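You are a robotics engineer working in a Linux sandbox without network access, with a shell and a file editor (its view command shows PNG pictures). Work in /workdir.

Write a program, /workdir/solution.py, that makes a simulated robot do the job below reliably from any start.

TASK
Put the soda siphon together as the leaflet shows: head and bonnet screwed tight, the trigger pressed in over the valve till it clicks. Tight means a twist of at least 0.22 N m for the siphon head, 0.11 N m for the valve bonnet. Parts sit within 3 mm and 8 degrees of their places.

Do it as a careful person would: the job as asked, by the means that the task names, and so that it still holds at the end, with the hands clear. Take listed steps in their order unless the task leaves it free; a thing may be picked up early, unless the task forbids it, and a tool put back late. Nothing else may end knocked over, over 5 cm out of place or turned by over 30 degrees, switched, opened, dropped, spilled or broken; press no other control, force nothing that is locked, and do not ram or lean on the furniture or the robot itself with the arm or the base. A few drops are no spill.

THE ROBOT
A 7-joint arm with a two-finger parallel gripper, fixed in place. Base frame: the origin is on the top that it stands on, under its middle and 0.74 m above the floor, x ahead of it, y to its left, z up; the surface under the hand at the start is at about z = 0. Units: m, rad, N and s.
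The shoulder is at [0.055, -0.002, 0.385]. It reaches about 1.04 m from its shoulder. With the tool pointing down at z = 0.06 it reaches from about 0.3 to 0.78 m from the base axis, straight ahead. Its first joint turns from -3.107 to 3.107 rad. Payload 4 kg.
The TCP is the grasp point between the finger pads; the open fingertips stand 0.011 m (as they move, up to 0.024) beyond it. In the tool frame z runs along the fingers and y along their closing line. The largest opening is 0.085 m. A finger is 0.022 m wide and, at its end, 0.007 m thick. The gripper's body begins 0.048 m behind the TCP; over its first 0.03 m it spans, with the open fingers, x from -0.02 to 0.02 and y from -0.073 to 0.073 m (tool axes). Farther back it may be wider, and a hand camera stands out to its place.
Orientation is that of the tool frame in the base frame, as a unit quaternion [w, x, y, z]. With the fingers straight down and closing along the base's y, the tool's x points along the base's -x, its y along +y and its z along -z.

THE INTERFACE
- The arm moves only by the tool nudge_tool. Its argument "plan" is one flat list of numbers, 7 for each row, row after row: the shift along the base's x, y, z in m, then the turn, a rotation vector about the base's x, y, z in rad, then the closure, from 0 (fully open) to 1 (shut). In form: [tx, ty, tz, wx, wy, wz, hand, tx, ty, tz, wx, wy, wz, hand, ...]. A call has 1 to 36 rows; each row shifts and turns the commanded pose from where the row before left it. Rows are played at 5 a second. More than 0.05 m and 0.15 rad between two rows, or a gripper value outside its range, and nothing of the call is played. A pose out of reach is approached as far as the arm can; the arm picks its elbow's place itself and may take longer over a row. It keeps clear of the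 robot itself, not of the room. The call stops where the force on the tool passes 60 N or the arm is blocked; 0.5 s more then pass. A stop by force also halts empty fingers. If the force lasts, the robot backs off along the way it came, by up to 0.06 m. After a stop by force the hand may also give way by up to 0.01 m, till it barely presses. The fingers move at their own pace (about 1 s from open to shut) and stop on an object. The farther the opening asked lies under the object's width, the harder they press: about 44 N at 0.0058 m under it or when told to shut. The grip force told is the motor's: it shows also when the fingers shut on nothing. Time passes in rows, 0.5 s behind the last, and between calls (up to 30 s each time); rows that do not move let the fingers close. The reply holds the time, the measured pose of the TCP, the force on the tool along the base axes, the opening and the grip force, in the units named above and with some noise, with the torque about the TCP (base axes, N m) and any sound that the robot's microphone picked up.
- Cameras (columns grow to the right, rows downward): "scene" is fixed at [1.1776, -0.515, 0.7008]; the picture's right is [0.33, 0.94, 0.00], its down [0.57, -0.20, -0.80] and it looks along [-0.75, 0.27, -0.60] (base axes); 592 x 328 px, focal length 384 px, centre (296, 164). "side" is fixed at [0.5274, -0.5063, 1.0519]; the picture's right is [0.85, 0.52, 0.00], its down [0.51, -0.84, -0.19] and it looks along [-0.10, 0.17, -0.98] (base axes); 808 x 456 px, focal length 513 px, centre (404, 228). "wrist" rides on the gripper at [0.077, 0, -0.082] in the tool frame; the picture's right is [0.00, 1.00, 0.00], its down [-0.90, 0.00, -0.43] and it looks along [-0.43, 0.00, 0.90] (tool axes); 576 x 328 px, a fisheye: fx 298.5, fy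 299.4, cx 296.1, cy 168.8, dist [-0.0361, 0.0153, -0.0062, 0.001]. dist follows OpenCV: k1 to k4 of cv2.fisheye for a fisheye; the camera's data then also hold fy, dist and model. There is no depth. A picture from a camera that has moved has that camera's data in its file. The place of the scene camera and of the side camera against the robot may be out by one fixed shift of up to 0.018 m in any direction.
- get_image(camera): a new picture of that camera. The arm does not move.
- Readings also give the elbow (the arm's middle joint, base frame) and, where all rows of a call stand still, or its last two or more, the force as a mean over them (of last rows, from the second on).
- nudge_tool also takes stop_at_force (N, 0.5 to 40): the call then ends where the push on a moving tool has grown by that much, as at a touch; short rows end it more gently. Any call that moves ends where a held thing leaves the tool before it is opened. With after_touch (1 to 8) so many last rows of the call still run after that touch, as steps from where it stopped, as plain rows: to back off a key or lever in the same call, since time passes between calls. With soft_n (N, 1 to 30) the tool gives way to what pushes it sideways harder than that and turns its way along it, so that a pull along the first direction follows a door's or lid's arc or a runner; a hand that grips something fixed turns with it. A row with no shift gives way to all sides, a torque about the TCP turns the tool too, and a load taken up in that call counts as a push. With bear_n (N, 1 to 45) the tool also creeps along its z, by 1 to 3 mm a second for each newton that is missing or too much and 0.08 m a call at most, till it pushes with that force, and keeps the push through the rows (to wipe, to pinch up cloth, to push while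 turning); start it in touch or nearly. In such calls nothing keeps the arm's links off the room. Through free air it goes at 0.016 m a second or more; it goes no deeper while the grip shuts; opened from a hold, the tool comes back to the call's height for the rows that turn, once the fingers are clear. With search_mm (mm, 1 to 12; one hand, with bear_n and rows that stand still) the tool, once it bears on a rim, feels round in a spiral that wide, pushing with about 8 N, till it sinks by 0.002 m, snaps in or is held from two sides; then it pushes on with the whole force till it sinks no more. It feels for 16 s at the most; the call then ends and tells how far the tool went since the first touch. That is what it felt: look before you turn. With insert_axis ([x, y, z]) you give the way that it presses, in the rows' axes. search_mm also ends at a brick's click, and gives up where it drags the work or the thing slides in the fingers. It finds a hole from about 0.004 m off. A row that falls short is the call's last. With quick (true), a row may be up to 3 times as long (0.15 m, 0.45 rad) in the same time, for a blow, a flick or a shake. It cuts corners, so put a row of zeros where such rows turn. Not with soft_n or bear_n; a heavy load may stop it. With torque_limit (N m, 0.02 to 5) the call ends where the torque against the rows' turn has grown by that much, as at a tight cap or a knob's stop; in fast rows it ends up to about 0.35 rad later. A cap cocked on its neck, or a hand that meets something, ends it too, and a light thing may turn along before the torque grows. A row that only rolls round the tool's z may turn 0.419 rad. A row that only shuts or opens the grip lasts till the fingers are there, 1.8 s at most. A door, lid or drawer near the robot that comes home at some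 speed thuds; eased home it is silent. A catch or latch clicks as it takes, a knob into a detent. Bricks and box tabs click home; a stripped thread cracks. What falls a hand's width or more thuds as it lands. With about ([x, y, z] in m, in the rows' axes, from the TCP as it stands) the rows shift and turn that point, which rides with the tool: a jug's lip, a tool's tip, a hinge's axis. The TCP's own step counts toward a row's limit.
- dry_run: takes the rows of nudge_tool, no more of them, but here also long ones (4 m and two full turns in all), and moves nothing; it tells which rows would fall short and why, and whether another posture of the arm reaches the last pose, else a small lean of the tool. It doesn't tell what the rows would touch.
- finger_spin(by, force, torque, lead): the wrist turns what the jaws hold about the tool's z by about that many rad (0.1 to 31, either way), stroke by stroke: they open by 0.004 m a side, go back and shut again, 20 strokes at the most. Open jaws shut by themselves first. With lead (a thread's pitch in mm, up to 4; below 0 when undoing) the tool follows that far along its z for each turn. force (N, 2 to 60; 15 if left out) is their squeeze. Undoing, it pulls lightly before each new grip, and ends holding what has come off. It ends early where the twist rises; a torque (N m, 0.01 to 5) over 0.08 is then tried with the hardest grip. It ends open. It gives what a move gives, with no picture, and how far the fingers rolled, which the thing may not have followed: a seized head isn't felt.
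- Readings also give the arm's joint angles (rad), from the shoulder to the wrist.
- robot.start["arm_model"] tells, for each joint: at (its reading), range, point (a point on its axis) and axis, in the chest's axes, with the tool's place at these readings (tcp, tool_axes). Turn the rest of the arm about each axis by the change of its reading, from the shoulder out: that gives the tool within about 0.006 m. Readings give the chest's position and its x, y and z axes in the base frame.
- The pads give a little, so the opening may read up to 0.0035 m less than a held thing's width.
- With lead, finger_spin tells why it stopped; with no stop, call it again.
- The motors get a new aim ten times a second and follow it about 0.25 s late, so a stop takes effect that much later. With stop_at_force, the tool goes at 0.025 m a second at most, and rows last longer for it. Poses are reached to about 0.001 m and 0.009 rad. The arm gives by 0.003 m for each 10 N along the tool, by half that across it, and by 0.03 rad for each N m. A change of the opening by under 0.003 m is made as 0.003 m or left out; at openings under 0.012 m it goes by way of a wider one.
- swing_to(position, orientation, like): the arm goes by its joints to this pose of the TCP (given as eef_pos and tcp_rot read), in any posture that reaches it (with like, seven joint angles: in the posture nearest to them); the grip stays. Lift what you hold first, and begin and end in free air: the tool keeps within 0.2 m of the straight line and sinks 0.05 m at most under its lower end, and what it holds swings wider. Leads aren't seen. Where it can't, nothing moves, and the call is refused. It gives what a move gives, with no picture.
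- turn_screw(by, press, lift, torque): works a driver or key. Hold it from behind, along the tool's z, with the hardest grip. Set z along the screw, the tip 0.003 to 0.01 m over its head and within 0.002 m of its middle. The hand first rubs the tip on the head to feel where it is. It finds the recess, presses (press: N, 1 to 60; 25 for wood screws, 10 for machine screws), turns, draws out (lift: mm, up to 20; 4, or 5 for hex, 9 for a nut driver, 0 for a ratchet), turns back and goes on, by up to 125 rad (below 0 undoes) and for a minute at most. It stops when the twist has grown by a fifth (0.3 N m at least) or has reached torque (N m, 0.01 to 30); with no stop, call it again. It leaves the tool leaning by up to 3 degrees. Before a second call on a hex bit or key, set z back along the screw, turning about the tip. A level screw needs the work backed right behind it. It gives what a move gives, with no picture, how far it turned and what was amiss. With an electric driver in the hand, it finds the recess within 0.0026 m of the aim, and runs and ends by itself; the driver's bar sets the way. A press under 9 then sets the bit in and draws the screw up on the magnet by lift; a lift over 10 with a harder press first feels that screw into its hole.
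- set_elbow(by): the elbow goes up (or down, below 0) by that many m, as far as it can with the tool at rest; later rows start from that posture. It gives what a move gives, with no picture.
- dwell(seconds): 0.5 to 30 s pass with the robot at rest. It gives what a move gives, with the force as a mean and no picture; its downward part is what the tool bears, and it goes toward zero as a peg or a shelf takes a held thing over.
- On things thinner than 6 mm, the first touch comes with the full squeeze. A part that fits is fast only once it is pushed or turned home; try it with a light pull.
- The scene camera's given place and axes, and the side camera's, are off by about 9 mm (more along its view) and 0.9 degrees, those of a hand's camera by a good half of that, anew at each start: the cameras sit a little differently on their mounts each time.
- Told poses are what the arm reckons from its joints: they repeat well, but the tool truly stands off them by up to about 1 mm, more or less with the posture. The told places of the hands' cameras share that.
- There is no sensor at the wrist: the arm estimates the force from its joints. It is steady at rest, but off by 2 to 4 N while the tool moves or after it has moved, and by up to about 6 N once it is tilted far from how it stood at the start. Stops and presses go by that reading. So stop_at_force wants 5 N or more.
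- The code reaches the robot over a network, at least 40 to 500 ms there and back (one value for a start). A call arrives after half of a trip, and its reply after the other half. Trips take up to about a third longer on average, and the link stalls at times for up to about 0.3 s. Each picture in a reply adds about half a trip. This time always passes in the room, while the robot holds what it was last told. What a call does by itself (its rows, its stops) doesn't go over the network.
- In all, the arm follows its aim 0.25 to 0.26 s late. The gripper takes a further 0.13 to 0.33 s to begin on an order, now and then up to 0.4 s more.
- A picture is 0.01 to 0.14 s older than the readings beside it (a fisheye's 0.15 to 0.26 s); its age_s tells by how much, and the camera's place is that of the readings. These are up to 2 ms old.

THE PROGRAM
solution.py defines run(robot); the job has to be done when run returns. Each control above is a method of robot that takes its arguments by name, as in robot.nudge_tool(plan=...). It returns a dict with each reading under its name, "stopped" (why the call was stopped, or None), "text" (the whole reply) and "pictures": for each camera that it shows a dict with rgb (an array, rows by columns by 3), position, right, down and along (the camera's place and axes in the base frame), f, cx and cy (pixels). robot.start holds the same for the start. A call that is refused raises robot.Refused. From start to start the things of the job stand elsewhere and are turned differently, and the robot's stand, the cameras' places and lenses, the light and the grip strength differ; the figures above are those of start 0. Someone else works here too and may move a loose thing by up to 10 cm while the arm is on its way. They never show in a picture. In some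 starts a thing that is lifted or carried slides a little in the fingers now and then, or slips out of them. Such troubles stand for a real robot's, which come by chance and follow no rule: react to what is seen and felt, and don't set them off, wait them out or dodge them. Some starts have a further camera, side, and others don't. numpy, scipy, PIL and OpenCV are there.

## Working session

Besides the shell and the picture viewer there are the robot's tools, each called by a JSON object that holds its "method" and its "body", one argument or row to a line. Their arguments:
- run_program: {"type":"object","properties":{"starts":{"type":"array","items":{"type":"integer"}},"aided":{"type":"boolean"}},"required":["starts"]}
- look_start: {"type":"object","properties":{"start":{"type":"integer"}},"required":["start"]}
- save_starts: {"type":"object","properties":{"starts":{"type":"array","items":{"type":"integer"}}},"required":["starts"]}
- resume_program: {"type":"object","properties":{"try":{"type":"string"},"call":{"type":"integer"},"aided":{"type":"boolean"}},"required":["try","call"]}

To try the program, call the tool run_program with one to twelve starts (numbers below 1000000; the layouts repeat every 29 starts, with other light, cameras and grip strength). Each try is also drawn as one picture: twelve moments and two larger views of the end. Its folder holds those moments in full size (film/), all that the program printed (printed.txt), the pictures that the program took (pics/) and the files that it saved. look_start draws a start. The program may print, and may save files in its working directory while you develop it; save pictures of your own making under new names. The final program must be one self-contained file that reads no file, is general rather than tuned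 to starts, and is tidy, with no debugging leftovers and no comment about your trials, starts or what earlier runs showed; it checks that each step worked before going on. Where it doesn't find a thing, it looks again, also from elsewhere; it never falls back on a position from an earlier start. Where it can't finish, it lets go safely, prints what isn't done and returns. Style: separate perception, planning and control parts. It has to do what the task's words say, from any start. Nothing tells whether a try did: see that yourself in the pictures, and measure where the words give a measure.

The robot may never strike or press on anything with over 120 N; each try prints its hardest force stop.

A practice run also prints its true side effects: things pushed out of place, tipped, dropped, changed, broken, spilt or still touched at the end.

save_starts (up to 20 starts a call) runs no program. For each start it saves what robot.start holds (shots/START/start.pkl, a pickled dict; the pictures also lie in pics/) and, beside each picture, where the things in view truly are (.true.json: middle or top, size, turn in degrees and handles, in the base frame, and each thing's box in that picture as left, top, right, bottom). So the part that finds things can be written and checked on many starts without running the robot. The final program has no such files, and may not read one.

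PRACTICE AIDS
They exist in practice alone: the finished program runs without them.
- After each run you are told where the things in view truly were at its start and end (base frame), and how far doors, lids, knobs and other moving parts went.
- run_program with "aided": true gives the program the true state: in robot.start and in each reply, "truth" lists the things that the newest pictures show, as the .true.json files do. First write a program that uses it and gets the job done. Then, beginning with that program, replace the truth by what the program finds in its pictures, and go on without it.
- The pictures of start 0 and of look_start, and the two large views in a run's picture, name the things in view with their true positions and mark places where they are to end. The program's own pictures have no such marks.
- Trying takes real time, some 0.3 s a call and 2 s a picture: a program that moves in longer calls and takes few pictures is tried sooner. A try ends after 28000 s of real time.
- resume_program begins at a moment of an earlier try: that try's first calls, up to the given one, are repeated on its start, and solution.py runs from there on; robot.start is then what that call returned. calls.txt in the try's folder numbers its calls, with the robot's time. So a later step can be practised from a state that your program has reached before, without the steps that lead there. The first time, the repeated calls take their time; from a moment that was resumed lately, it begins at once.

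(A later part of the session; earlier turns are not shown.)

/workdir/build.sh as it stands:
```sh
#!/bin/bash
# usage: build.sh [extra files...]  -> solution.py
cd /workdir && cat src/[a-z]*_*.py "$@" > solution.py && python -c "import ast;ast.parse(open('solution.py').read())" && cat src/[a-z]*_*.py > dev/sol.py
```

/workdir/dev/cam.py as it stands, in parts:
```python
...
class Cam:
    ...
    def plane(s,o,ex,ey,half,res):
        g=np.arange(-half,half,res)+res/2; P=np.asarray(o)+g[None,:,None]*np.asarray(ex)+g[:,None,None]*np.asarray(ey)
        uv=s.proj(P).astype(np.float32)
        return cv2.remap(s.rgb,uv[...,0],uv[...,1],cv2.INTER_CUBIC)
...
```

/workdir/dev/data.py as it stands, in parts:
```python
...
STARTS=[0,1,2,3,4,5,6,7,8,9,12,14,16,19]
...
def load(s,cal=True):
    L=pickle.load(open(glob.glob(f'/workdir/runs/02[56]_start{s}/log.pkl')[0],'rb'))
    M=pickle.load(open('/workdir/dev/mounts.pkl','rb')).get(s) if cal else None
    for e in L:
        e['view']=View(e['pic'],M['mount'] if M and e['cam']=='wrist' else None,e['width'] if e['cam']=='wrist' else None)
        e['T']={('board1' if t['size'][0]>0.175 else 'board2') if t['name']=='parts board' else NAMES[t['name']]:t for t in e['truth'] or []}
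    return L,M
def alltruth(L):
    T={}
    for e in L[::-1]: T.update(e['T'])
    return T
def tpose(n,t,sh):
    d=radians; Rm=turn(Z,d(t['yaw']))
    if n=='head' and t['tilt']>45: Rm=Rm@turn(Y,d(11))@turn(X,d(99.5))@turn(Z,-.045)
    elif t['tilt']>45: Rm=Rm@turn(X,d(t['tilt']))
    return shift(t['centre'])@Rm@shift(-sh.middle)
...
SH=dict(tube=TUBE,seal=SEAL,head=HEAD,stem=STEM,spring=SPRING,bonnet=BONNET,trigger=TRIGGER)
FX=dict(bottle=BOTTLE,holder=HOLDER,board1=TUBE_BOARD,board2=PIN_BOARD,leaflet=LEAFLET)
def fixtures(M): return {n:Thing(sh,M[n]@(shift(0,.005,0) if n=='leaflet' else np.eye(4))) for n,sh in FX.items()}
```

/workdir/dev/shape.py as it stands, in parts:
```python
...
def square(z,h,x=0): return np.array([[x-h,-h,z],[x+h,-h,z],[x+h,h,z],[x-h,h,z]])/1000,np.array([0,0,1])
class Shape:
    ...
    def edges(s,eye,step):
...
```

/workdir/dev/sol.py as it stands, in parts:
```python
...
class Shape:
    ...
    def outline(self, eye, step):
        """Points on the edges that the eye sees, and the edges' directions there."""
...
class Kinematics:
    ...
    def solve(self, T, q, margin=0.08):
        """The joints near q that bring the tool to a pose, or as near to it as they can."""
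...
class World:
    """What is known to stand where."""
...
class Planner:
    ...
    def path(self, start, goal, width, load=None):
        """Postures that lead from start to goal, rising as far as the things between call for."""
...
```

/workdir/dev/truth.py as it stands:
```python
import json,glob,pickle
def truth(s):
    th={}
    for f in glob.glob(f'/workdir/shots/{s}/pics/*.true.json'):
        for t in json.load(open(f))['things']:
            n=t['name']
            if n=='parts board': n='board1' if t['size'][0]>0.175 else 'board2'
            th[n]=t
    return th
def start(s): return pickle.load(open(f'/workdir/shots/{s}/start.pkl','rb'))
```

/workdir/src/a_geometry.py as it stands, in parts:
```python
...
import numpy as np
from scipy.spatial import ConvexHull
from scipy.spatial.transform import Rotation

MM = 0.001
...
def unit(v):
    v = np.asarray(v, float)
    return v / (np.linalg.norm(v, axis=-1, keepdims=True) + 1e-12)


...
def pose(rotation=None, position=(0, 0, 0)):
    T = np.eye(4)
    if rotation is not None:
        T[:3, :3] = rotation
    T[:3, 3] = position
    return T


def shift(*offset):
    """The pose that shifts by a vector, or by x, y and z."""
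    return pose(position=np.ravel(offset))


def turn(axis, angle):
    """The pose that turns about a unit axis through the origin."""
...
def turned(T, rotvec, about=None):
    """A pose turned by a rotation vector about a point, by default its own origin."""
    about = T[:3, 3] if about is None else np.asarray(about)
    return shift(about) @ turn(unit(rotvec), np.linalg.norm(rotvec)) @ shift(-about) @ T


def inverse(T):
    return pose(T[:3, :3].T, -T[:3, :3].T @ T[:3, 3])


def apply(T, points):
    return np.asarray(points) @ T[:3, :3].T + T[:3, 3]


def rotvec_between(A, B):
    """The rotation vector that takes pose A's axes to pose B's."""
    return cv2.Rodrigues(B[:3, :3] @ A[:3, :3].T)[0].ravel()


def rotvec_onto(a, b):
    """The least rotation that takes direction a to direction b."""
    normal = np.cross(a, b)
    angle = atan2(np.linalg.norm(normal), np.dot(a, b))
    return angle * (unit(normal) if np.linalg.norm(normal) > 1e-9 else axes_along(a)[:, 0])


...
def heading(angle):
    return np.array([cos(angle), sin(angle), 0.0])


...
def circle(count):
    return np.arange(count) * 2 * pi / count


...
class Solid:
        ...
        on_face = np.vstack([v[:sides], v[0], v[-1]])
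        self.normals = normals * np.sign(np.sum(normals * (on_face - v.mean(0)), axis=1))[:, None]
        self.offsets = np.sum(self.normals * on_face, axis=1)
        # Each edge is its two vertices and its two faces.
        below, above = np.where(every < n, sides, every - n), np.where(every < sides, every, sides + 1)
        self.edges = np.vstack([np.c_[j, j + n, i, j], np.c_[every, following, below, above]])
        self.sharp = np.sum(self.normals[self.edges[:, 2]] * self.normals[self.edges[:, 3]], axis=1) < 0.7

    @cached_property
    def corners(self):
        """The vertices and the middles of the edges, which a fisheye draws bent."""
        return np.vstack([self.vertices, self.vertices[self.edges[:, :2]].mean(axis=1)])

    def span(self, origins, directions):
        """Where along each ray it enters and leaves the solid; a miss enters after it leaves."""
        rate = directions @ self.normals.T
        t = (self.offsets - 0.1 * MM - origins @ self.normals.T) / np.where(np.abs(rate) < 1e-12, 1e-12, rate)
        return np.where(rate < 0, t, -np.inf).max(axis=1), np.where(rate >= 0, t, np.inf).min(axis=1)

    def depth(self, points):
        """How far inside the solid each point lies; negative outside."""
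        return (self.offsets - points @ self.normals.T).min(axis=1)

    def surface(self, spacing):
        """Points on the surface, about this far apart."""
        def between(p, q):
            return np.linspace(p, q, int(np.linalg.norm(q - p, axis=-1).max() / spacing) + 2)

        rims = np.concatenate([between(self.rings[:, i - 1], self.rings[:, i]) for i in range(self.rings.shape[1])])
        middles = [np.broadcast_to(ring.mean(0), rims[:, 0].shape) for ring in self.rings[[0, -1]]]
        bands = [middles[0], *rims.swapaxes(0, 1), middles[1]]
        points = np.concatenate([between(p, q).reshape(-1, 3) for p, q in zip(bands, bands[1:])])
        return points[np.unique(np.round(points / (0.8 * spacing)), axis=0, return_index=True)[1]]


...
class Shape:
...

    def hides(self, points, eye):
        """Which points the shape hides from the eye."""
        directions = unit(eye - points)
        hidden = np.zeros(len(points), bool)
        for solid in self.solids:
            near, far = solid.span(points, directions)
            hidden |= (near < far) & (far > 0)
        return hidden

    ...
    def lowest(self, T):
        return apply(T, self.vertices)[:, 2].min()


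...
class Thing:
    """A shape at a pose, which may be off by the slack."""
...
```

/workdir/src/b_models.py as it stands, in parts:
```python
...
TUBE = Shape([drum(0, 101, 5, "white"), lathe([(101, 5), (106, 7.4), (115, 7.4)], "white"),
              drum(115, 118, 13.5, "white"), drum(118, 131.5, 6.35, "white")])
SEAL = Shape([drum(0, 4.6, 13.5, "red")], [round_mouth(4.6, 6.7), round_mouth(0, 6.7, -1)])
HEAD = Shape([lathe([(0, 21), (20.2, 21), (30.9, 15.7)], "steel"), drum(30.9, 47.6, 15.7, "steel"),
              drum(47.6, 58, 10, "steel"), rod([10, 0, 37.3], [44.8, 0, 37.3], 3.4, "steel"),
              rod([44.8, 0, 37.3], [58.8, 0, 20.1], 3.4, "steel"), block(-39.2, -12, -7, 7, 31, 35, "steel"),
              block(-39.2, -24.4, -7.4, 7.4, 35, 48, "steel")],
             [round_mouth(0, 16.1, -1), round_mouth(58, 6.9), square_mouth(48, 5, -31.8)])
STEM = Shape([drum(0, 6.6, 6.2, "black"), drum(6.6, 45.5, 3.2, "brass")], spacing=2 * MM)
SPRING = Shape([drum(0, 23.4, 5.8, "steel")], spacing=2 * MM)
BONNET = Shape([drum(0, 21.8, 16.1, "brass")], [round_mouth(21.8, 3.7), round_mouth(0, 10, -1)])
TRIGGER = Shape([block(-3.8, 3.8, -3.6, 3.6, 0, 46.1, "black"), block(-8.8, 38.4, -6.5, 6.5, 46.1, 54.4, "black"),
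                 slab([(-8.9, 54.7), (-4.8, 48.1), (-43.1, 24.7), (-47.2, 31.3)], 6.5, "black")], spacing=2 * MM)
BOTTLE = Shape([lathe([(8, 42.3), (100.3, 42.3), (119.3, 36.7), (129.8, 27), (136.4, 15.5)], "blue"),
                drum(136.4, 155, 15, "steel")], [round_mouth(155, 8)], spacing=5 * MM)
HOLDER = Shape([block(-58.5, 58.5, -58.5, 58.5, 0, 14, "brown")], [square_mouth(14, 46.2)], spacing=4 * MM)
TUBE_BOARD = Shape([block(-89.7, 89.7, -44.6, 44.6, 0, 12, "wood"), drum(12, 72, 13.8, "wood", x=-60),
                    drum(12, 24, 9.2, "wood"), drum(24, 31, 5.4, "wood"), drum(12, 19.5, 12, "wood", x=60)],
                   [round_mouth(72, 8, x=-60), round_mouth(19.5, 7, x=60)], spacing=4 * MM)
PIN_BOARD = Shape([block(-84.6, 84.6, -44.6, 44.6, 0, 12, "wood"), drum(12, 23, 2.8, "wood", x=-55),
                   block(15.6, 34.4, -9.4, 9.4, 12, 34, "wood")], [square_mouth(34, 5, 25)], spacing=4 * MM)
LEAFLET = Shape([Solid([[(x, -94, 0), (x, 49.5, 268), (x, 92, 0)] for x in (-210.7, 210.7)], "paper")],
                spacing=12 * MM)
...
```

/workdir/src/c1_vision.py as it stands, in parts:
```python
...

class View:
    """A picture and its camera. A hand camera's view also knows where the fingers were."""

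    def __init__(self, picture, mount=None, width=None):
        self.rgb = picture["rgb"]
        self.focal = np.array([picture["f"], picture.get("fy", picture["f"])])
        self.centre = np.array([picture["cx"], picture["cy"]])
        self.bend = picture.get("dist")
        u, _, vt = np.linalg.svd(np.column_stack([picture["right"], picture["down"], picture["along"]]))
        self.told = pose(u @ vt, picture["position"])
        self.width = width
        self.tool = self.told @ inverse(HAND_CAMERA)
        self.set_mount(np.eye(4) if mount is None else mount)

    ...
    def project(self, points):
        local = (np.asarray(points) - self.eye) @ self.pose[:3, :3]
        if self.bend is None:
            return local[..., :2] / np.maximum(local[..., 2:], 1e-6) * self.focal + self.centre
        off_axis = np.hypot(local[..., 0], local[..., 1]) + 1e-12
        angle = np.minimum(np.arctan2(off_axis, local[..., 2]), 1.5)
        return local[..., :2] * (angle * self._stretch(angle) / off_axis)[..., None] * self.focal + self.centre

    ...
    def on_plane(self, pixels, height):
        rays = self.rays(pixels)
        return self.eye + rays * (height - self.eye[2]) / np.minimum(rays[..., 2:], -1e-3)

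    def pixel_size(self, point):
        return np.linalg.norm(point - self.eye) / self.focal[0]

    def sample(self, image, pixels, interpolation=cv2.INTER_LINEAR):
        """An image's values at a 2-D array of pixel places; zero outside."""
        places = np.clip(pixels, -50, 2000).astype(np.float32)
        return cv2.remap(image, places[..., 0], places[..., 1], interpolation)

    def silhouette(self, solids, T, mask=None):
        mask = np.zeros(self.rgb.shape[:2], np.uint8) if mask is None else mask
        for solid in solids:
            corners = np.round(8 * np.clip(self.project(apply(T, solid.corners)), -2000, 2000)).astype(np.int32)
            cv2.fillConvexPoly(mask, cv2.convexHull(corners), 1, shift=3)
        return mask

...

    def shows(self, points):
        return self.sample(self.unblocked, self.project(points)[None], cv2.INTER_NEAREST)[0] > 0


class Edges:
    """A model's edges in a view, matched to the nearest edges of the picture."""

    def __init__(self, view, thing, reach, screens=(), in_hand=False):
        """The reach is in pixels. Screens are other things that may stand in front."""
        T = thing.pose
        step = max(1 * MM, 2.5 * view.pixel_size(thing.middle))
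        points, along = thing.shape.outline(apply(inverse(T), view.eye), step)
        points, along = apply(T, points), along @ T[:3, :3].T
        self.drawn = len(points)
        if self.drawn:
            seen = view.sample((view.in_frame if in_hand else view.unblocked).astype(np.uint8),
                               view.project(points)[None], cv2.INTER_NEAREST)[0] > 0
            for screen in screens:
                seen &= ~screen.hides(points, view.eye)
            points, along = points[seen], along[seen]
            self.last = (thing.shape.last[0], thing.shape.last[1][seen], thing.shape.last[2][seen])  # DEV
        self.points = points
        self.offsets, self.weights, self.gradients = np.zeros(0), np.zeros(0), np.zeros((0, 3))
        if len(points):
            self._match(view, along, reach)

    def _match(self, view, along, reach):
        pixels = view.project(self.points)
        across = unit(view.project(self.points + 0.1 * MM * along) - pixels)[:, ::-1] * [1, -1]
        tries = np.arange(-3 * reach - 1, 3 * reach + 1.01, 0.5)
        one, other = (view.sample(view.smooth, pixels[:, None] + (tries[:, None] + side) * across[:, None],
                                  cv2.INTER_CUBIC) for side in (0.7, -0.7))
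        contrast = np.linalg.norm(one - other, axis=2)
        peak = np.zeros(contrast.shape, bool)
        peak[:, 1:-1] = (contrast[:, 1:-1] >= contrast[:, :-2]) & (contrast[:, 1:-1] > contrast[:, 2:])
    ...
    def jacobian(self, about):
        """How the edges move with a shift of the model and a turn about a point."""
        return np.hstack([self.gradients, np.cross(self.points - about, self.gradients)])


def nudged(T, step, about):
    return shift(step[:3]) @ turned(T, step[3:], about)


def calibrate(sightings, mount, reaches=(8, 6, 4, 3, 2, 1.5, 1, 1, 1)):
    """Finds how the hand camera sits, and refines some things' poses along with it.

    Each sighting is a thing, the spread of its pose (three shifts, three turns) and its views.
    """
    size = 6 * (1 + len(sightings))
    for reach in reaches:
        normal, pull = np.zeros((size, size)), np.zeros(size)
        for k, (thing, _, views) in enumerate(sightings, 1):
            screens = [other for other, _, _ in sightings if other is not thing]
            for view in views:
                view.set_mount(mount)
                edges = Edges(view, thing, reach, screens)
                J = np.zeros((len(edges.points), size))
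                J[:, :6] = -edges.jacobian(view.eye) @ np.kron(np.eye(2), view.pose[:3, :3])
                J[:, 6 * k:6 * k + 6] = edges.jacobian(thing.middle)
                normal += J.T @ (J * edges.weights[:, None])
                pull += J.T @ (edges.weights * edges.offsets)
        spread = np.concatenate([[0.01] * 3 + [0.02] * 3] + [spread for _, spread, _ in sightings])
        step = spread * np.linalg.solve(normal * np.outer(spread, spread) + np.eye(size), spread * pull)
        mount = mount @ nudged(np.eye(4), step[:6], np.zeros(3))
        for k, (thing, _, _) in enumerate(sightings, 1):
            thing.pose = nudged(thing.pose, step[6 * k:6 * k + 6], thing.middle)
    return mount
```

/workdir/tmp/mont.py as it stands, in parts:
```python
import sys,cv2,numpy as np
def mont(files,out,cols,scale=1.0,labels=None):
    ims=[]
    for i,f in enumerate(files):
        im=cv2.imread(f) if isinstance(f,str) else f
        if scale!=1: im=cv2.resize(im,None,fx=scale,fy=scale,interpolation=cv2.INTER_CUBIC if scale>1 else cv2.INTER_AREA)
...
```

```bash
cd /workdir; python - <<'E'
s=open('src/a_geometry.py').read()
s=s.replace('''        """The vertices and the middles of the edges, which a fisheye draws bent."""
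        return np.vstack([self.vertices, self.vertices[self.edges[:, :2]].mean(axis=1)])
''','''        """The vertices, and points along the edges, which a fisheye draws bent."""
        starts, ends = self.vertices[self.edges[:, 0]], self.vertices[self.edges[:, 1]]
        long = np.linalg.norm(ends - starts, axis=1) > 25 * MM
        return np.vstack([self.vertices, *np.linspace(starts[long], ends[long], 9)[1:-1]])
''')
s=s.replace('''    def hides(self, points, eye):
        """Which points the shape hides''','''    @cached_property
    def samples(self):
        """For each colour, a few evenly spread points a little under the surface."""
        chosen = [self.points[0]]
        distance = np.full(len(self.points), np.inf)
        for _ in range(60):
            distance = np.minimum(distance, np.linalg.norm(self.points - chosen[-1], axis=1))
            chosen.append(self.points[distance.argmax()])
        samples = {}
        for point in chosen:
            solid = max(self.solids, key=lambda solid: solid.depth(point[None])[0])
            inward = solid.vertices.mean(axis=0) - point
            samples.setdefault(solid.colour, []).append(point + 0.12 * inward + 1 * MM * unit(inward))
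        return {colour: np.array(points) for colour, points in samples.items()}

    def resting(self, up):
        """Its pose on a level top, with this direction of its own pointing up and its middle over the origin."""
        T = turned(np.eye(4), rotvec_onto(unit(up), Z))
        return shift(*-apply(T, self.middle)[:2], -self.lowest(T)) @ T

    def hides(self, points, eye):
        """Which points the shape hides''')
s=s.replace("from scipy.spatial import ConvexHull\n","")
open('src/a_geometry.py','w').write(s)

s=open('src/b_models.py').read()
s+='''

@dataclass(eq=False)
class Part:
    """A loose part: how it may lie, where it ends, and how it is held."""
    name: str
    shape: Shape
    seat: float             # height of its origin in the finished siphon
    rests: tuple            # its own directions that may point up when it lies on a top
    width: float            # across the grip
    zone: tuple             # heights on its axis between which the fingers hold it
    squeeze: float          # the opening asked to hold it
    opening: float          # the opening at which the fingers come and go
    is_round: bool = True
    reversible: bool = False


def part(name, shape, seat, rests, width, zone, squeeze, opening, **flags):
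    return Part(name, shape, seat * MM, rests, width * MM, (zone[0] * MM, zone[1] * MM), squeeze * MM,
                opening * MM, **flags)


PARTS = {p.name: p for p in [
    part("tube", TUBE, 40, [(0, 1, 0.076)], 12.7, (119.5, 131.5), 6, 36),
    part("seal", SEAL, 158, [Z, Y], 27, (-1, 4.6), 24, 45, reversible=True),
    part("head", HEAD, 143, [(-0.24, 0.957, -0.165), (-0.24, -0.957, -0.165), (0.13, 0.975, -0.185),
                             (0.13, -0.975, -0.185), Z, -Z, (0.865, 0, 0.5)], 42, (2, 20), 35, 56, is_round=False),
    part("stem", STEM, 177, [Z, (0, 1, -0.075)], 6.6, (28, 45.5), 0, 24),
    part("spring", SPRING, 184, [Z, Y], 12.5, (12, 23.4), 10, 30, reversible=True),
    part("bonnet", BONNET, 192, [Z, -Z, Y], 32, (4, 21.8), 26, 50),
    part("trigger", TRIGGER, 179, [Y, -Y, -Z, (0.5, 0, -0.865), (0.535, 0, 0.845)], 8, (15, 38), 0, 16,
         is_round=False)]}
FIXTURES = {"bottle": BOTTLE, "holder": HOLDER, "leaflet": LEAFLET, "tube board": TUBE_BOARD, "pin board": PIN_BOARD}
BOARDS = ("tube board", "pin board")
BOARD_TOP = 12 * MM
BOARD_SEATS = {"tube": shift(-60 * MM, 0, BOARD_TOP), "seal": shift(0, 0, 24 * MM)}
TRIGGER_SOCKET = -31.8 * MM
'''
open('src/b_models.py','w').write(s)

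s=open('src/c1_vision.py').read()
s=s.replace('''class View:
''','''# Each colour's middle and spread against the table's: red over green, blue over green, lightness (logs).
COLOURS = {"table": ((0, 0, -0.08), (0.013, 0.05, 0.22)),
           "wood": ((0.15, 0.04, -0.33), (0.03, 0.06, 0.25)),
           "brass": ((0.01, -0.5, -0.45), (0.06, 0.15, 0.4)),
           "steel": ((0.02, 0.33, -0.35), (0.025, 0.1, 0.35)),
           "black": ((0.03, 0.32, -1.15), (0.035, 0.13, 0.3)),
           "white": ((0.025, 0.32, -0.05), (0.025, 0.08, 0.25)),
           "paper": ((0.02, 0.37, 0.05), (0.02, 0.06, 0.25)),
           "red": ((0.7, 0.22, -0.85), (0.12, 0.08, 0.25)),
           "blue": ((-0.34, 0.6, -0.67), (0.13, 0.13, 0.35)),
           "brown": ((0.25, 0.26, -1.1), (0.08, 0.12, 0.4))}


class View:
''')
s=s.replace('''    def shows(self, points):
        return self.sample(self.unblocked, self.project(points)[None], cv2.INTER_NEAREST)[0] > 0
''','''    def shows(self, points):
        return self.sample(self.unblocked, self.project(points)[None], cv2.INTER_NEAREST)[0] > 0

    @cached_property
    def hues(self):
        """The picture's colours against the table's, which is its commonest yellow."""
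        logs = np.log(cv2.GaussianBlur(self.rgb.astype(np.float32), (0, 0), 0.8) + 10)
        blue = logs[..., 2] - logs[..., 1]
        hues = np.dstack([logs[..., 0] - logs[..., 1] + 0.3 * blue, blue, logs[..., 1]])
        yellow = hues[(np.abs(hues[..., 0]) < 0.17) & (blue < -0.2) & (blue > -0.75) & (hues[..., 2] > 4.3)]
        table = np.array([-0.02, -0.45, 5.2], np.float32)
        if len(yellow) > 500:
            counts, bins = np.histogram(yellow[:, 0], 34)
            table = np.median(yellow[np.abs(yellow[:, 0] - bins[counts.argmax()]) < 0.03], axis=0)
        hues -= table
        hues[..., 0] -= 0.3 * np.minimum(hues[..., 1] + 0.6, 0)
        hues[..., 1] = np.maximum(hues[..., 1], -0.6)
        return hues

    def likelihood(self, colour):
        middle, spread = np.float32(COLOURS[colour])
        return -2.5 * np.log1p(np.square((self.hues - middle) / spread) / 4).sum(axis=2) - np.log(spread).sum()

    def evidence(self, colour):
        """For each pixel, from -1 to 1: whether it has this colour rather than a top's or some other."""
        if colour not in self._evidence:
            rivals = [self.likelihood(other) for other in ("table", "wood") if other != colour]
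            evidence = np.tanh((self.likelihood(colour) - np.maximum(np.max(rivals, axis=0), 0.5)) / 2)
            if colour in ("brass", "steel", "white", "paper"):
                glare = (self.rgb[..., :2].min(axis=2) > 245) & (rivals[0] < 3)
                evidence[glare] = np.maximum(evidence[glare], 0.3)
            self._evidence[colour] = evidence
        return self._evidence[colour]
''')
s=s.replace('''        self.width = width
        self.tool''','''        self.width, self._evidence = width, {}
        self.tool''')
s=s.replace('''def calibrate(''','''def fit(thing, views, spread, reaches, screens=(), axes=np.eye(3), in_hand=False):
    """The thing, moved so that its edges meet those in the views.

    The spread tells how far its pose may be off: three shifts and three turns, along the axes.
    """
    basis = np.kron(np.eye(2), axes) * spread
    moved, so_far = thing, np.zeros(6)
    for reach in reaches:
        found = [Edges(view, moved, reach, screens, in_hand) for view in views]
        J = np.vstack([edges.jacobian(moved.middle) for edges in found]) @ basis
        offsets = np.concatenate([edges.offsets for edges in found])
        weights = np.concatenate([edges.weights / max(1, edges.weights.sum() / 40) for edges in found]) / reach ** 2
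        so_far += np.linalg.solve(J.T @ (J * weights[:, None]) + np.eye(6), J.T @ (weights * offsets) - so_far)
        moved = Thing(thing.shape, nudged(thing.pose, basis @ so_far, thing.middle), thing.slack)
    return moved


def edge_match(thing, views, screens=(), in_hand=False):
    """From 0 to 1: how well the views bear out the thing's edges."""
    weights = np.concatenate([Edges(view, thing, 1, screens, in_hand).weights for view in views])
    return weights.sum() / (len(weights) + 3)


def calibrate(''')
open('src/c1_vision.py','w').write(s)
E
cat > src/c2_finding.py <<'E'


class Clues:
    """What some views tell about a shape that is sought, leaving out what other things cover."""

    def __init__(self, shape, views, others=(), grounds=()):
        """The grounds are things that the shape may lie on; they hide its edges but cover no colours."""
        self.shape, self.views, self.screens = shape, views, [*others, *grounds]
        self.known, self.maps = [], []
        for view in views:
            covered = np.zeros(view.rgb.shape[:2], np.uint8)
            for other in others:
                if (other.middle - view.eye) @ view.pose[:3, 2] > 0:
                    view.silhouette(other.shape.solids, other.pose, covered)
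            known = (view.unblocked > cv2.dilate(covered, np.ones((3, 3), np.uint8))).astype(np.float32)
            self.known.append(known)
            self.maps.append({colour: view.evidence(colour) * known for colour in shape.samples})

    def blobs(self, colour, height, most=6):
        """Where patches of a colour, of a size that suits the shape, meet a level plane."""
        area, places = 4 * np.prod(np.sort(self.shape.half)[:2]), []
        for view, maps in zip(self.views, self.maps):
            patches = cv2.morphologyEx((maps[colour] > 0.2).astype(np.uint8), cv2.MORPH_CLOSE, np.ones((3, 3)))
            _, _, stats, centres = cv2.connectedComponentsWithStats(patches)
            points = view.on_plane(centres[1:], height)
            sizes = stats[1:, cv2.CC_STAT_AREA] * (np.linalg.norm(points - view.eye, axis=1) / view.focal[0]) ** 2
            good = (stats[1:, cv2.CC_STAT_AREA] > 5) & (sizes > 0.08 * area) & (sizes < 40 * self.shape.radius ** 2)
            places += list(points[good])
        return places

    def fill(self, poses, nearest=5):
        """For each of an array of poses, how well the colours there bear the shape out."""
        middles = poses[..., :3, :3] @ self.shape.middle + poses[..., :3, 3]
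        middle = middles.reshape(-1, 3).mean(axis=0)
        worth = np.array([(0.1 + view.shows(middle[None])[0]) / view.pixel_size(middle) ** 2 for view in self.views])
        total, seen = 0, 0
        for i in np.argsort(-worth)[:nearest]:
            view = self.views[i]
            for colour, points in self.shape.samples.items():
                placed = points @ np.swapaxes(poses[..., :3, :3], -1, -2) + poses[..., None, :3, 3]
                pixels = view.project(placed.reshape(-1, len(points), 3))
                total += view.sample(self.maps[i][colour], pixels).sum(axis=1) * worth[i]
                seen += (0.2 + 0.8 * view.sample(self.known[i], pixels)).sum(axis=1) * worth[i]
        return (total / seen).reshape(poses.shape[:-2])

    def climb(self, poses):
        """The poses, each slid and turned on its top to where the colours suit it best, and their fills."""
        poses = np.array(poses)
        for step in self.shape.radius * np.array([0.4, 0.3, 0.2, 0.15, 0.1, 0.07, 0.05]):
            around = np.tile(np.eye(4), (len(poses), 1, 1))
            around[:, :3, 3] = poses[:, :3, :3] @ self.shape.middle + poses[:, :3, 3]
            moves = [np.eye(4)] + [shift(step * heading(a)) for a in circle(6)]
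            moves += [turn(Z, sign * step / self.shape.radius) for sign in (1, -1)]
            tried = around[:, None] @ np.array(moves) @ (np.linalg.inv(around) @ poses)[:, None]
            fills = self.fill(tried)
            poses = tried[np.arange(len(poses)), fills.argmax(axis=1)]
        return poses, fills.max(axis=1)

    def best_views(self, thing, count):
        points = apply(thing.pose, np.vstack(list(self.shape.samples.values())))
        worth = [view.sample(known, view.project(points)[None]).mean() ** 2 / view.pixel_size(thing.middle)
                 for view, known in zip(self.views, self.known)]
        return [i for i in np.argsort(worth)[::-1][:count] if worth[i] > 0.15 * max(worth)]

    def quality(self, thing):
        """About 1.5 where a thing fills its outline with its colours, doesn't spill over, and shows its edges."""
        chosen = self.best_views(thing, 4)
        inside, outside, area, rim = 0, 0, 1e-9, 1e-9
        for i in chosen:
            view, maps, known = self.views[i], self.maps[i], self.known[i]
            values, whole = np.full(known.shape, -1, np.float32), np.zeros(known.shape, np.uint8)
            for colour in maps:
                mask = view.silhouette([solid for solid in self.shape.solids if solid.colour == colour], thing.pose)
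                values, whole = np.where(mask, np.maximum(values, maps[colour]), values), whole | mask
            ring = cv2.dilate(whole, np.ones((13, 13), np.uint8)) > cv2.dilate(whole, np.ones((5, 5), np.uint8))
            inside += values[whole > 0].sum()
            area += (0.2 + 0.8 * known[whole > 0]).sum()
            outside += np.max([maps[colour][ring] for colour in maps], axis=0).clip(0).sum()
            rim += known[ring].sum()
        if not chosen:
            return -1.0
        return inside / area - 2 * outside / rim + edge_match(thing, [self.views[i] for i in chosen], self.screens)

    def refine(self, T, spread, count=4):
        thing = Thing(self.shape, T)
        views = [self.views[i] for i in self.best_views(thing, count)]
        wide = [6, 4] if self.shape.radius > 0.07 else []
        return fit(thing, views, spread, wide + [3, 2, 2, 1.5, 1, 1], self.screens) if views else thing


def distinct(poses, scores, shape, count):
    """The best-scored poses, leaving out those that put the shape much where a better one does."""
    points, kept = np.vstack(list(shape.samples.values())), []
    for i in np.argsort(scores)[::-1]:
        placed = apply(poses[i], points)
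        gaps = [np.linalg.norm(placed[:, None] - apply(T, points), axis=2).min(axis=1).max() for T in kept]
        if min(gaps, default=1) > 0.25 * shape.radius + 2 * MM:
            kept.append(poses[i])
        if len(kept) == count:
            break
    return kept


def spaced(places, gap):
    kept = []
    for place in places:
        if all(np.linalg.norm(place[:2] - other[:2]) > gap for other in kept):
            kept.append(place)
    return kept


class Table:
    """A map of where the views have shown the bare table."""

    CELL, CORNER, CELLS = 5 * MM, np.array([-0.4, -1.0]), (400, 340)

    def __init__(self):
        rows, columns = np.indices(self.CELLS)
        self.points = np.dstack([self.CORNER[0] + columns * self.CELL, self.CORNER[1] + rows * self.CELL, 0 * rows])
        self.bare, self.outline = np.zeros(self.CELLS, bool), None

    def update(self, views, screens):
        for view in views:
            covered = np.zeros(view.rgb.shape[:2], np.uint8)
            for thing in screens:
                view.silhouette(thing.shape.solids, thing.pose, covered)
            bare = ((view.evidence("table") > 0.5) & (view.unblocked > covered)).astype(np.uint8)
            steep = np.linalg.norm(self.points - view.eye, axis=2) < 2.2 * view.eye[2]
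            self.bare |= steep & (view.sample(cv2.erode(bare, np.ones((3, 3))), view.project(self.points)) > 0)
        solid = cv2.morphologyEx(self.bare.astype(np.uint8), cv2.MORPH_OPEN, np.ones((5, 5)))
        _, labels, stats, _ = cv2.connectedComponentsWithStats(solid)
        large = 1 + np.flatnonzero(stats[1:, cv2.CC_STAT_AREA] > 0.02 / self.CELL ** 2)
        if len(large):
            self.outline = cv2.convexHull(self.points[np.isin(labels, large)][:, :2].astype(np.float32))

    def depth(self, point):
        """How far inside the table's edge a point lies."""
        if self.outline is None:
            return 1.0
        return cv2.pointPolygonTest(self.outline, (float(point[0]), float(point[1])), True)


FLAT = np.array([5 * MM, 5 * MM, 0, 0, 0, 0.15])
LEANING = np.array([5 * MM, 5 * MM, 4 * MM, 0.15, 0.15, 0.15])


class Finder:
    """Finds the fixtures and the parts in views."""

    def __init__(self, world):
        self.world, self.table = world, Table()

    def clues(self, name, shape, views):
        things = self.world.things
        grounds = [things[board] for board in BOARDS if board in things and name in PARTS]
        others = [thing for other, thing in things.items() if other != name and all(thing is not g for g in grounds)]
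        return Clues(shape, views, others, grounds)

    def fixture(self, name, views, places=None):
        """A fixture that stands on the table, and its quality."""
        shape = FIXTURES[name]
        clues = self.clues(name, shape, views)
        if places is None:
            places = [place for place in clues.blobs(shape.solids[0].colour, shape.solids[0].vertices[:, 2].mean())
                      if self.table.depth(place) > -0.6 * shape.radius and 0.1 < hypot(*place[:2]) < 1.1]
        yaws = [0] if shape is BOTTLE else circle(12)
        climbs = [clues.climb([shift(*place[:2], 0) @ turn(Z, yaw) for yaw in yaws])
                  for place in spaced(places, 0.4 * shape.radius)]
        if not climbs:
            return None, -1
        poses = distinct(*map(np.concatenate, zip(*climbs)), shape, 4)
        poses += [turned(T, pi * Z) for T in poses[:2] if name in BOARDS]
        things = [clues.refine(T, FLAT * [4, 4, 0, 0, 0, 1]) for T in poses]
        return max(((thing, clues.quality(thing)) for thing in things), key=lambda pair: pair[1])

    def tops(self, place, reach):
        """The heights of the tops within reach of a place."""
        heights = {0.0}
        for board in (self.world.things[name] for name in BOARDS if name in self.world.things):
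            beyond = (np.abs(apply(inverse(board.pose), place)) - board.shape.half)[:2].max()
            if beyond < -reach:
                return {BOARD_TOP}
            if beyond < reach:
                heights.add(BOARD_TOP)
        return heights

    def part(self, part, views, near=None, radius=0.15):
        """A loose part, anywhere on the table or within a radius of a point, and its quality."""
        shape = part.shape
        clues = self.clues(part.name, shape, views)

        def allowed(place):
            return self.table.depth(place) > -0.01 and (near is None or hypot(*(place - near)[:2]) < radius)

        climbs = []
        places = [place for place in clues.blobs(shape.solids[-1].colour, 15 * MM) if allowed(place)]
        for place in spaced(places, 0.5 * shape.radius):
            climbs.append(clues.climb([shift(*place[:2], top) @ turn(Z, yaw) @ shape.resting(up)
                                       for top in self.tops(place, shape.radius) for up in part.rests
                                       for yaw in ([0] if part.is_round and abs(up[2]) == 1 else circle(8))]))
        poses = distinct(*map(np.concatenate, zip(*climbs)), shape, 5) if climbs else []
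        things = [clues.refine(T, FLAT) for T in poses]
        if part.name in BOARD_SEATS and "tube board" in self.world.things:
            seat = self.world.things["tube board"].pose @ BOARD_SEATS[part.name]
            things += [clues.refine(seat, FLAT)] if allowed(seat[:3, 3]) else []
        ranked = sorted(((clues.quality(thing), thing) for thing in things), key=lambda pair: -pair[0])
        for _, thing in ranked[:2]:
            leaning = clues.refine(clues.refine(thing.pose, LEANING).pose, LEANING)
            if np.abs((leaning.pose - thing.pose)[2]) @ [*shape.half, 1] > 1.5 * MM:
                ranked.append((clues.quality(leaning) - 0.04, leaning))
        quality, thing = max(ranked, key=lambda pair: pair[0], default=(-1, None))
        return thing, quality
E
cat >> dev/data.py <<'E'
FN={'board1':'tube board','board2':'pin board'}
def perr(n,A,B):
    sh=SH.get(n) or FX[n]; d=np.linalg.norm(apply(A,sh.middle)-apply(B,sh.middle))*1000
    if n in('head','trigger') or n in FX and n!='bottle': a=np.linalg.norm(rotvec_between(A,B))
    else:
        a=acos(np.clip(A[:3,2]@B[:3,2],-1,1))
        if n in('seal','spring'): a=min(a,pi-a)
    return d,np.degrees(a)
E
cat > tmp/f1.py <<'E'
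import sys; sys.path[:0]=['dev','tmp']
from data import *
for s in (map(int,sys.argv[1].split(',')) if len(sys.argv)>1 else STARTS):
    L,M=load(s); F=fixtures(M); V=[e['view'] for e in L[:14] if e['tag']!='finger']; w=World(); f=Finder(w); t0=time.time()
    w.things['bottle']=F['bottle']; w.things['holder']=F['holder']; f.table.update(V,[]); out=[]
    for n in ('leaflet','board1','board2'):
        th,q=f.fixture(FN.get(n,n),V); w.things[FN.get(n,n)]=th; out.append('%s %.2f %.1f/%.0f'%(n,q,*perr(n,th.pose,F[n].pose)))
    f.table.update(V,[w.things['leaflet']]); t1=time.time()
    T=alltruth(L[:14][::-1])
    for n in ('tube','head','trigger','bonnet','seal','stem','spring'):
        th,q=f.part(PARTS[n],V)
        if th: w.things[n]=th
        out.append('%s %.2f %.1f/%.0f'%(n[:4],q,*perr(n,th.pose,tpose(n,T[n],SH[n]))) if th and n in T else n+' none')
    print(s,' | '.join(out),round(t1-t0),round(time.time()-t1),flush=True)
E
./build.sh; export OMP_NUM_THREADS=1; time python tmp/f1.py
```

```text
0 leaflet -0.12 49.9/163 | board1 1.38 0.3/0 | board2 1.49 0.6/0 | tube 1.08 0.8/0 | head 0.08 284.6/170 | trig 1.37 2.0/0 | bonn 1.38 0.5/180 | seal 1.25 0.9/0 | stem 0.99 0.9/0 | spri 0.26 333.6/90 3 8
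1 leaflet -0.09 994.2/132 | board1 1.47 0.2/0 | board2 1.45 0.8/0 | tube 1.00 1.2/0 | head -0.15 118.5/138 | trig 0.07 797.8/170 | bonn 1.46 2.1/0 | seal 1.33 1.9/0 | stem 1.37 1.9/1 | spri 0.32 408.9/87 3 8
2 leaflet -0.14 139.3/99 | board1 1.45 0.4/0 | board2 1.57 0.1/0 | tube 0.92 1.8/0 | head -0.18 498.6/128 | trig 1.55 1.5/0 | bonn 1.29 0.5/180 | seal 1.30 1.5/0 | stem 0.95 1.3/0 | spri -0.19 370.2/12 3 7
3 leaflet 0.24 117.1/101 | board1 1.46 0.2/0 | board2 1.58 0.6/0 | tube 1.17 0.8/0 | head -0.18 300.0/124 | trig 1.56 1.3/0 | bonn 1.11 1.3/180 | seal 1.36 1.5/0 | stem 1.37 0.7/0 | spri 0.62 491.6/90 2 9
4 leaflet 0.32 8.3/21 | board1 1.45 0.1/0 | board2 1.54 0.1/0 | tube 1.01 0.4/0 | head 0.57 367.2/155 | trig 0.79 773.0/118 | bonn 0.89 0.8/180 | seal 1.27 0.9/0 | stem 1.17 0.3/0 | spri 0.98 357.1/86 3 7
5 leaflet -0.09 118.7/93 | board1 1.41 0.2/0 | board2 1.48 0.4/0 | tube 1.16 0.8/0 | head -0.15 678.1/160 | trig 0.00 918.9/153 | bonn 1.44 0.6/0 | seal 1.32 1.5/0 | stem 1.28 0.4/0 | spri 0.32 289.3/82 3 8
6 leaflet 0.53 130.5/83 | board1 1.47 0.6/0 | board2 1.51 0.1/0 | tube 1.00 0.7/0 | head -0.32 410.8/125 | trig 1.50 1.5/0 | bonn 1.45 0.6/180 | seal 1.27 0.7/0 | stem 1.10 0.9/0 | spri -0.10 333.4/9 3 8
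7 leaflet 0.05 86.3/131 | board1 1.44 0.4/0 | board2 1.57 0.0/0 | tube 1.10 0.3/0 | head 0.17 324.2/110 | trig -0.27 471.8/90 | bonn 1.41 1.3/0 | seal 1.24 0.9/0 | stem -0.20 191.6/94 | spri 0.36 303.6/85 3 9
8 leaflet 0.05 47.5/157 | board1 1.46 0.5/0 | board2 1.59 0.1/0 | tube 1.20 0.4/0 | head 0.01 397.8/173 | trig 0.77 559.8/108 | bonn 1.50 0.3/0 | seal 1.36 0.8/0 | stem 1.01 0.3/0 | spri 0.39 395.8/76 3 8
9 leaflet -0.07 115.2/120 | board1 1.39 0.4/0 | board2 1.49 0.3/0 | tube 1.02 0.6/0 | head -0.02 401.5/105 | trig -0.10 612.9/115 | bonn 1.48 0.7/0 | seal 1.23 1.2/0 | stem 0.20 452.7/94 | spri 0.18 295.4/90 3 8
12 leaflet 0.12 115.4/55 | board1 1.47 0.2/0 | board2 1.52 0.3/0 | tube 1.08 0.6/0 | head -0.10 459.4/155 | trig 1.46 1.3/0 | bonn 1.21 0.4/180 | seal 1.30 1.3/0 | stem 1.20 0.4/0 | spri 0.55 308.1/90 3 8
14 leaflet 0.04 142.6/77 | board1 1.46 0.1/0 | board2 1.37 0.2/0 | tube 0.97 0.7/0 | head 0.26 432.7/137 | trig 0.20 763.3/116 | bonn 1.36 0.8/180 | seal 1.30 1.0/0 | stem 0.03 327.4/94 | spri 0.93 431.8/90 3 8
16 leaflet -0.03 118.8/15 | board1 1.45 0.4/0 | board2 1.56 0.4/0 | tube 1.11 0.8/2 | head -0.04 327.5/147 | trig -0.10 673.1/111 | bonn 1.14 0.8/180 | seal 1.32 1.7/0 | stem 1.17 0.8/0 | spri 0.04 490.9/89 3 8
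19 leaflet 0.10 118.7/91 | board1 1.43 0.1/0 | board2 1.53 0.4/0 | tube 1.11 0.9/0 | head 0.05 339.6/179 | trig 1.47 1.0/0 | bonn 1.05 1.2/180 | seal 1.28 1.3/0 | stem 1.10 1.6/0 | spri 0.04 224.2/90 3 8
real	2m34.831s
user	2m32.993s
sys	0m0.969s
```

```bash
cd /workdir; cat > tmp/f2.py <<'E'
import sys; sys.path[:0]=['dev','tmp']
from data import *
L,M=load(int(sys.argv[1])); ims=[]
for i in map(int,sys.argv[2].split(',')):
    v=L[i]['view']; ims.append(v.rgb[...,::-1])
    for c in sys.argv[3].split(','): ims.append(cv2.cvtColor(((v.evidence(c)+1)*127).astype(np.uint8),cv2.COLOR_GRAY2BGR))
mont(ims,'tmp/m1.png',1+len(sys.argv[3].split(',')),scale=0.6)
F=fixtures(M); V=[e['view'] for e in L[:14] if e['tag']!='finger']; w=World(); f=Finder(w)
w.things['bottle']=F['bottle']; w.things['holder']=F['holder']; f.table.update(V,[])
c=f.clues('leaflet',LEAFLET,V); print(c.fill(F['leaflet'].pose[None]),c.quality(F['leaflet']),F['leaflet'].middle); print(np.array(c.blobs('paper',0.09)))
print(f.table.outline.reshape(-1,2).tolist())
E
OMP_NUM_THREADS=1 python tmp/f2.py 0 1,2,12,13 table,paper,steel,brass
```

```text
[0.77] 1.4254950869169813 [0.47 0.05 0.13]
[[ 0.02 -0.66  0.09]
 [ 0.39  0.05  0.09]
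 [ 0.35 -0.72  0.09]
 [ 0.46 -0.01  0.09]
 [-0.24 -0.05  0.09]
 [ 0.44  0.04  0.09]
 [ 0.42 -0.05  0.09]
 [ 0.61 -0.09  0.09]
 [ 0.43 -0.1   0.09]
 [ 0.43 -0.04  0.09]
 [ 0.41 -0.53  0.09]
 [ 0.17 -0.48  0.09]
 [-0.28 -0.21  0.09]
 [ 0.33 -0.07  0.09]
 [ 1.22 -0.12  0.09]
 [ 0.64 -0.09  0.09]
 [ 0.62 -0.01  0.09]
 [ 0.6  -0.83  0.09]
 [ 0.49 -0.51  0.09]]
[[1.090000033378601, 0.06499999761581421], [1.0850000381469727, 0.13500000536441803], [1.0800000429153442, 0.20499999821186066], [1.0700000524520874, 0.20999999344348907], [0.8050000071525574, 0.20999999344348907], [0.15000000596046448, 0.125], [-0.17000000178813934, -0.014999999664723873], [-0.19499999284744263, -0.10000000149011612], [-0.19499999284744263, -0.35499998927116394], [-0.1899999976158142, -0.4449999928474426], [-0.1850000023841858, -0.4749999940395355], [-0.18000000715255737, -0.47999998927116394], [-0.014999999664723873, -0.48500001430511475], [0.8349999785423279, -0.48500001430511475], [1.0750000476837158, -0.47999998927116394], [1.0800000429153442, -0.4749999940395355], [1.090000033378601, -0.3499999940395355]]
```

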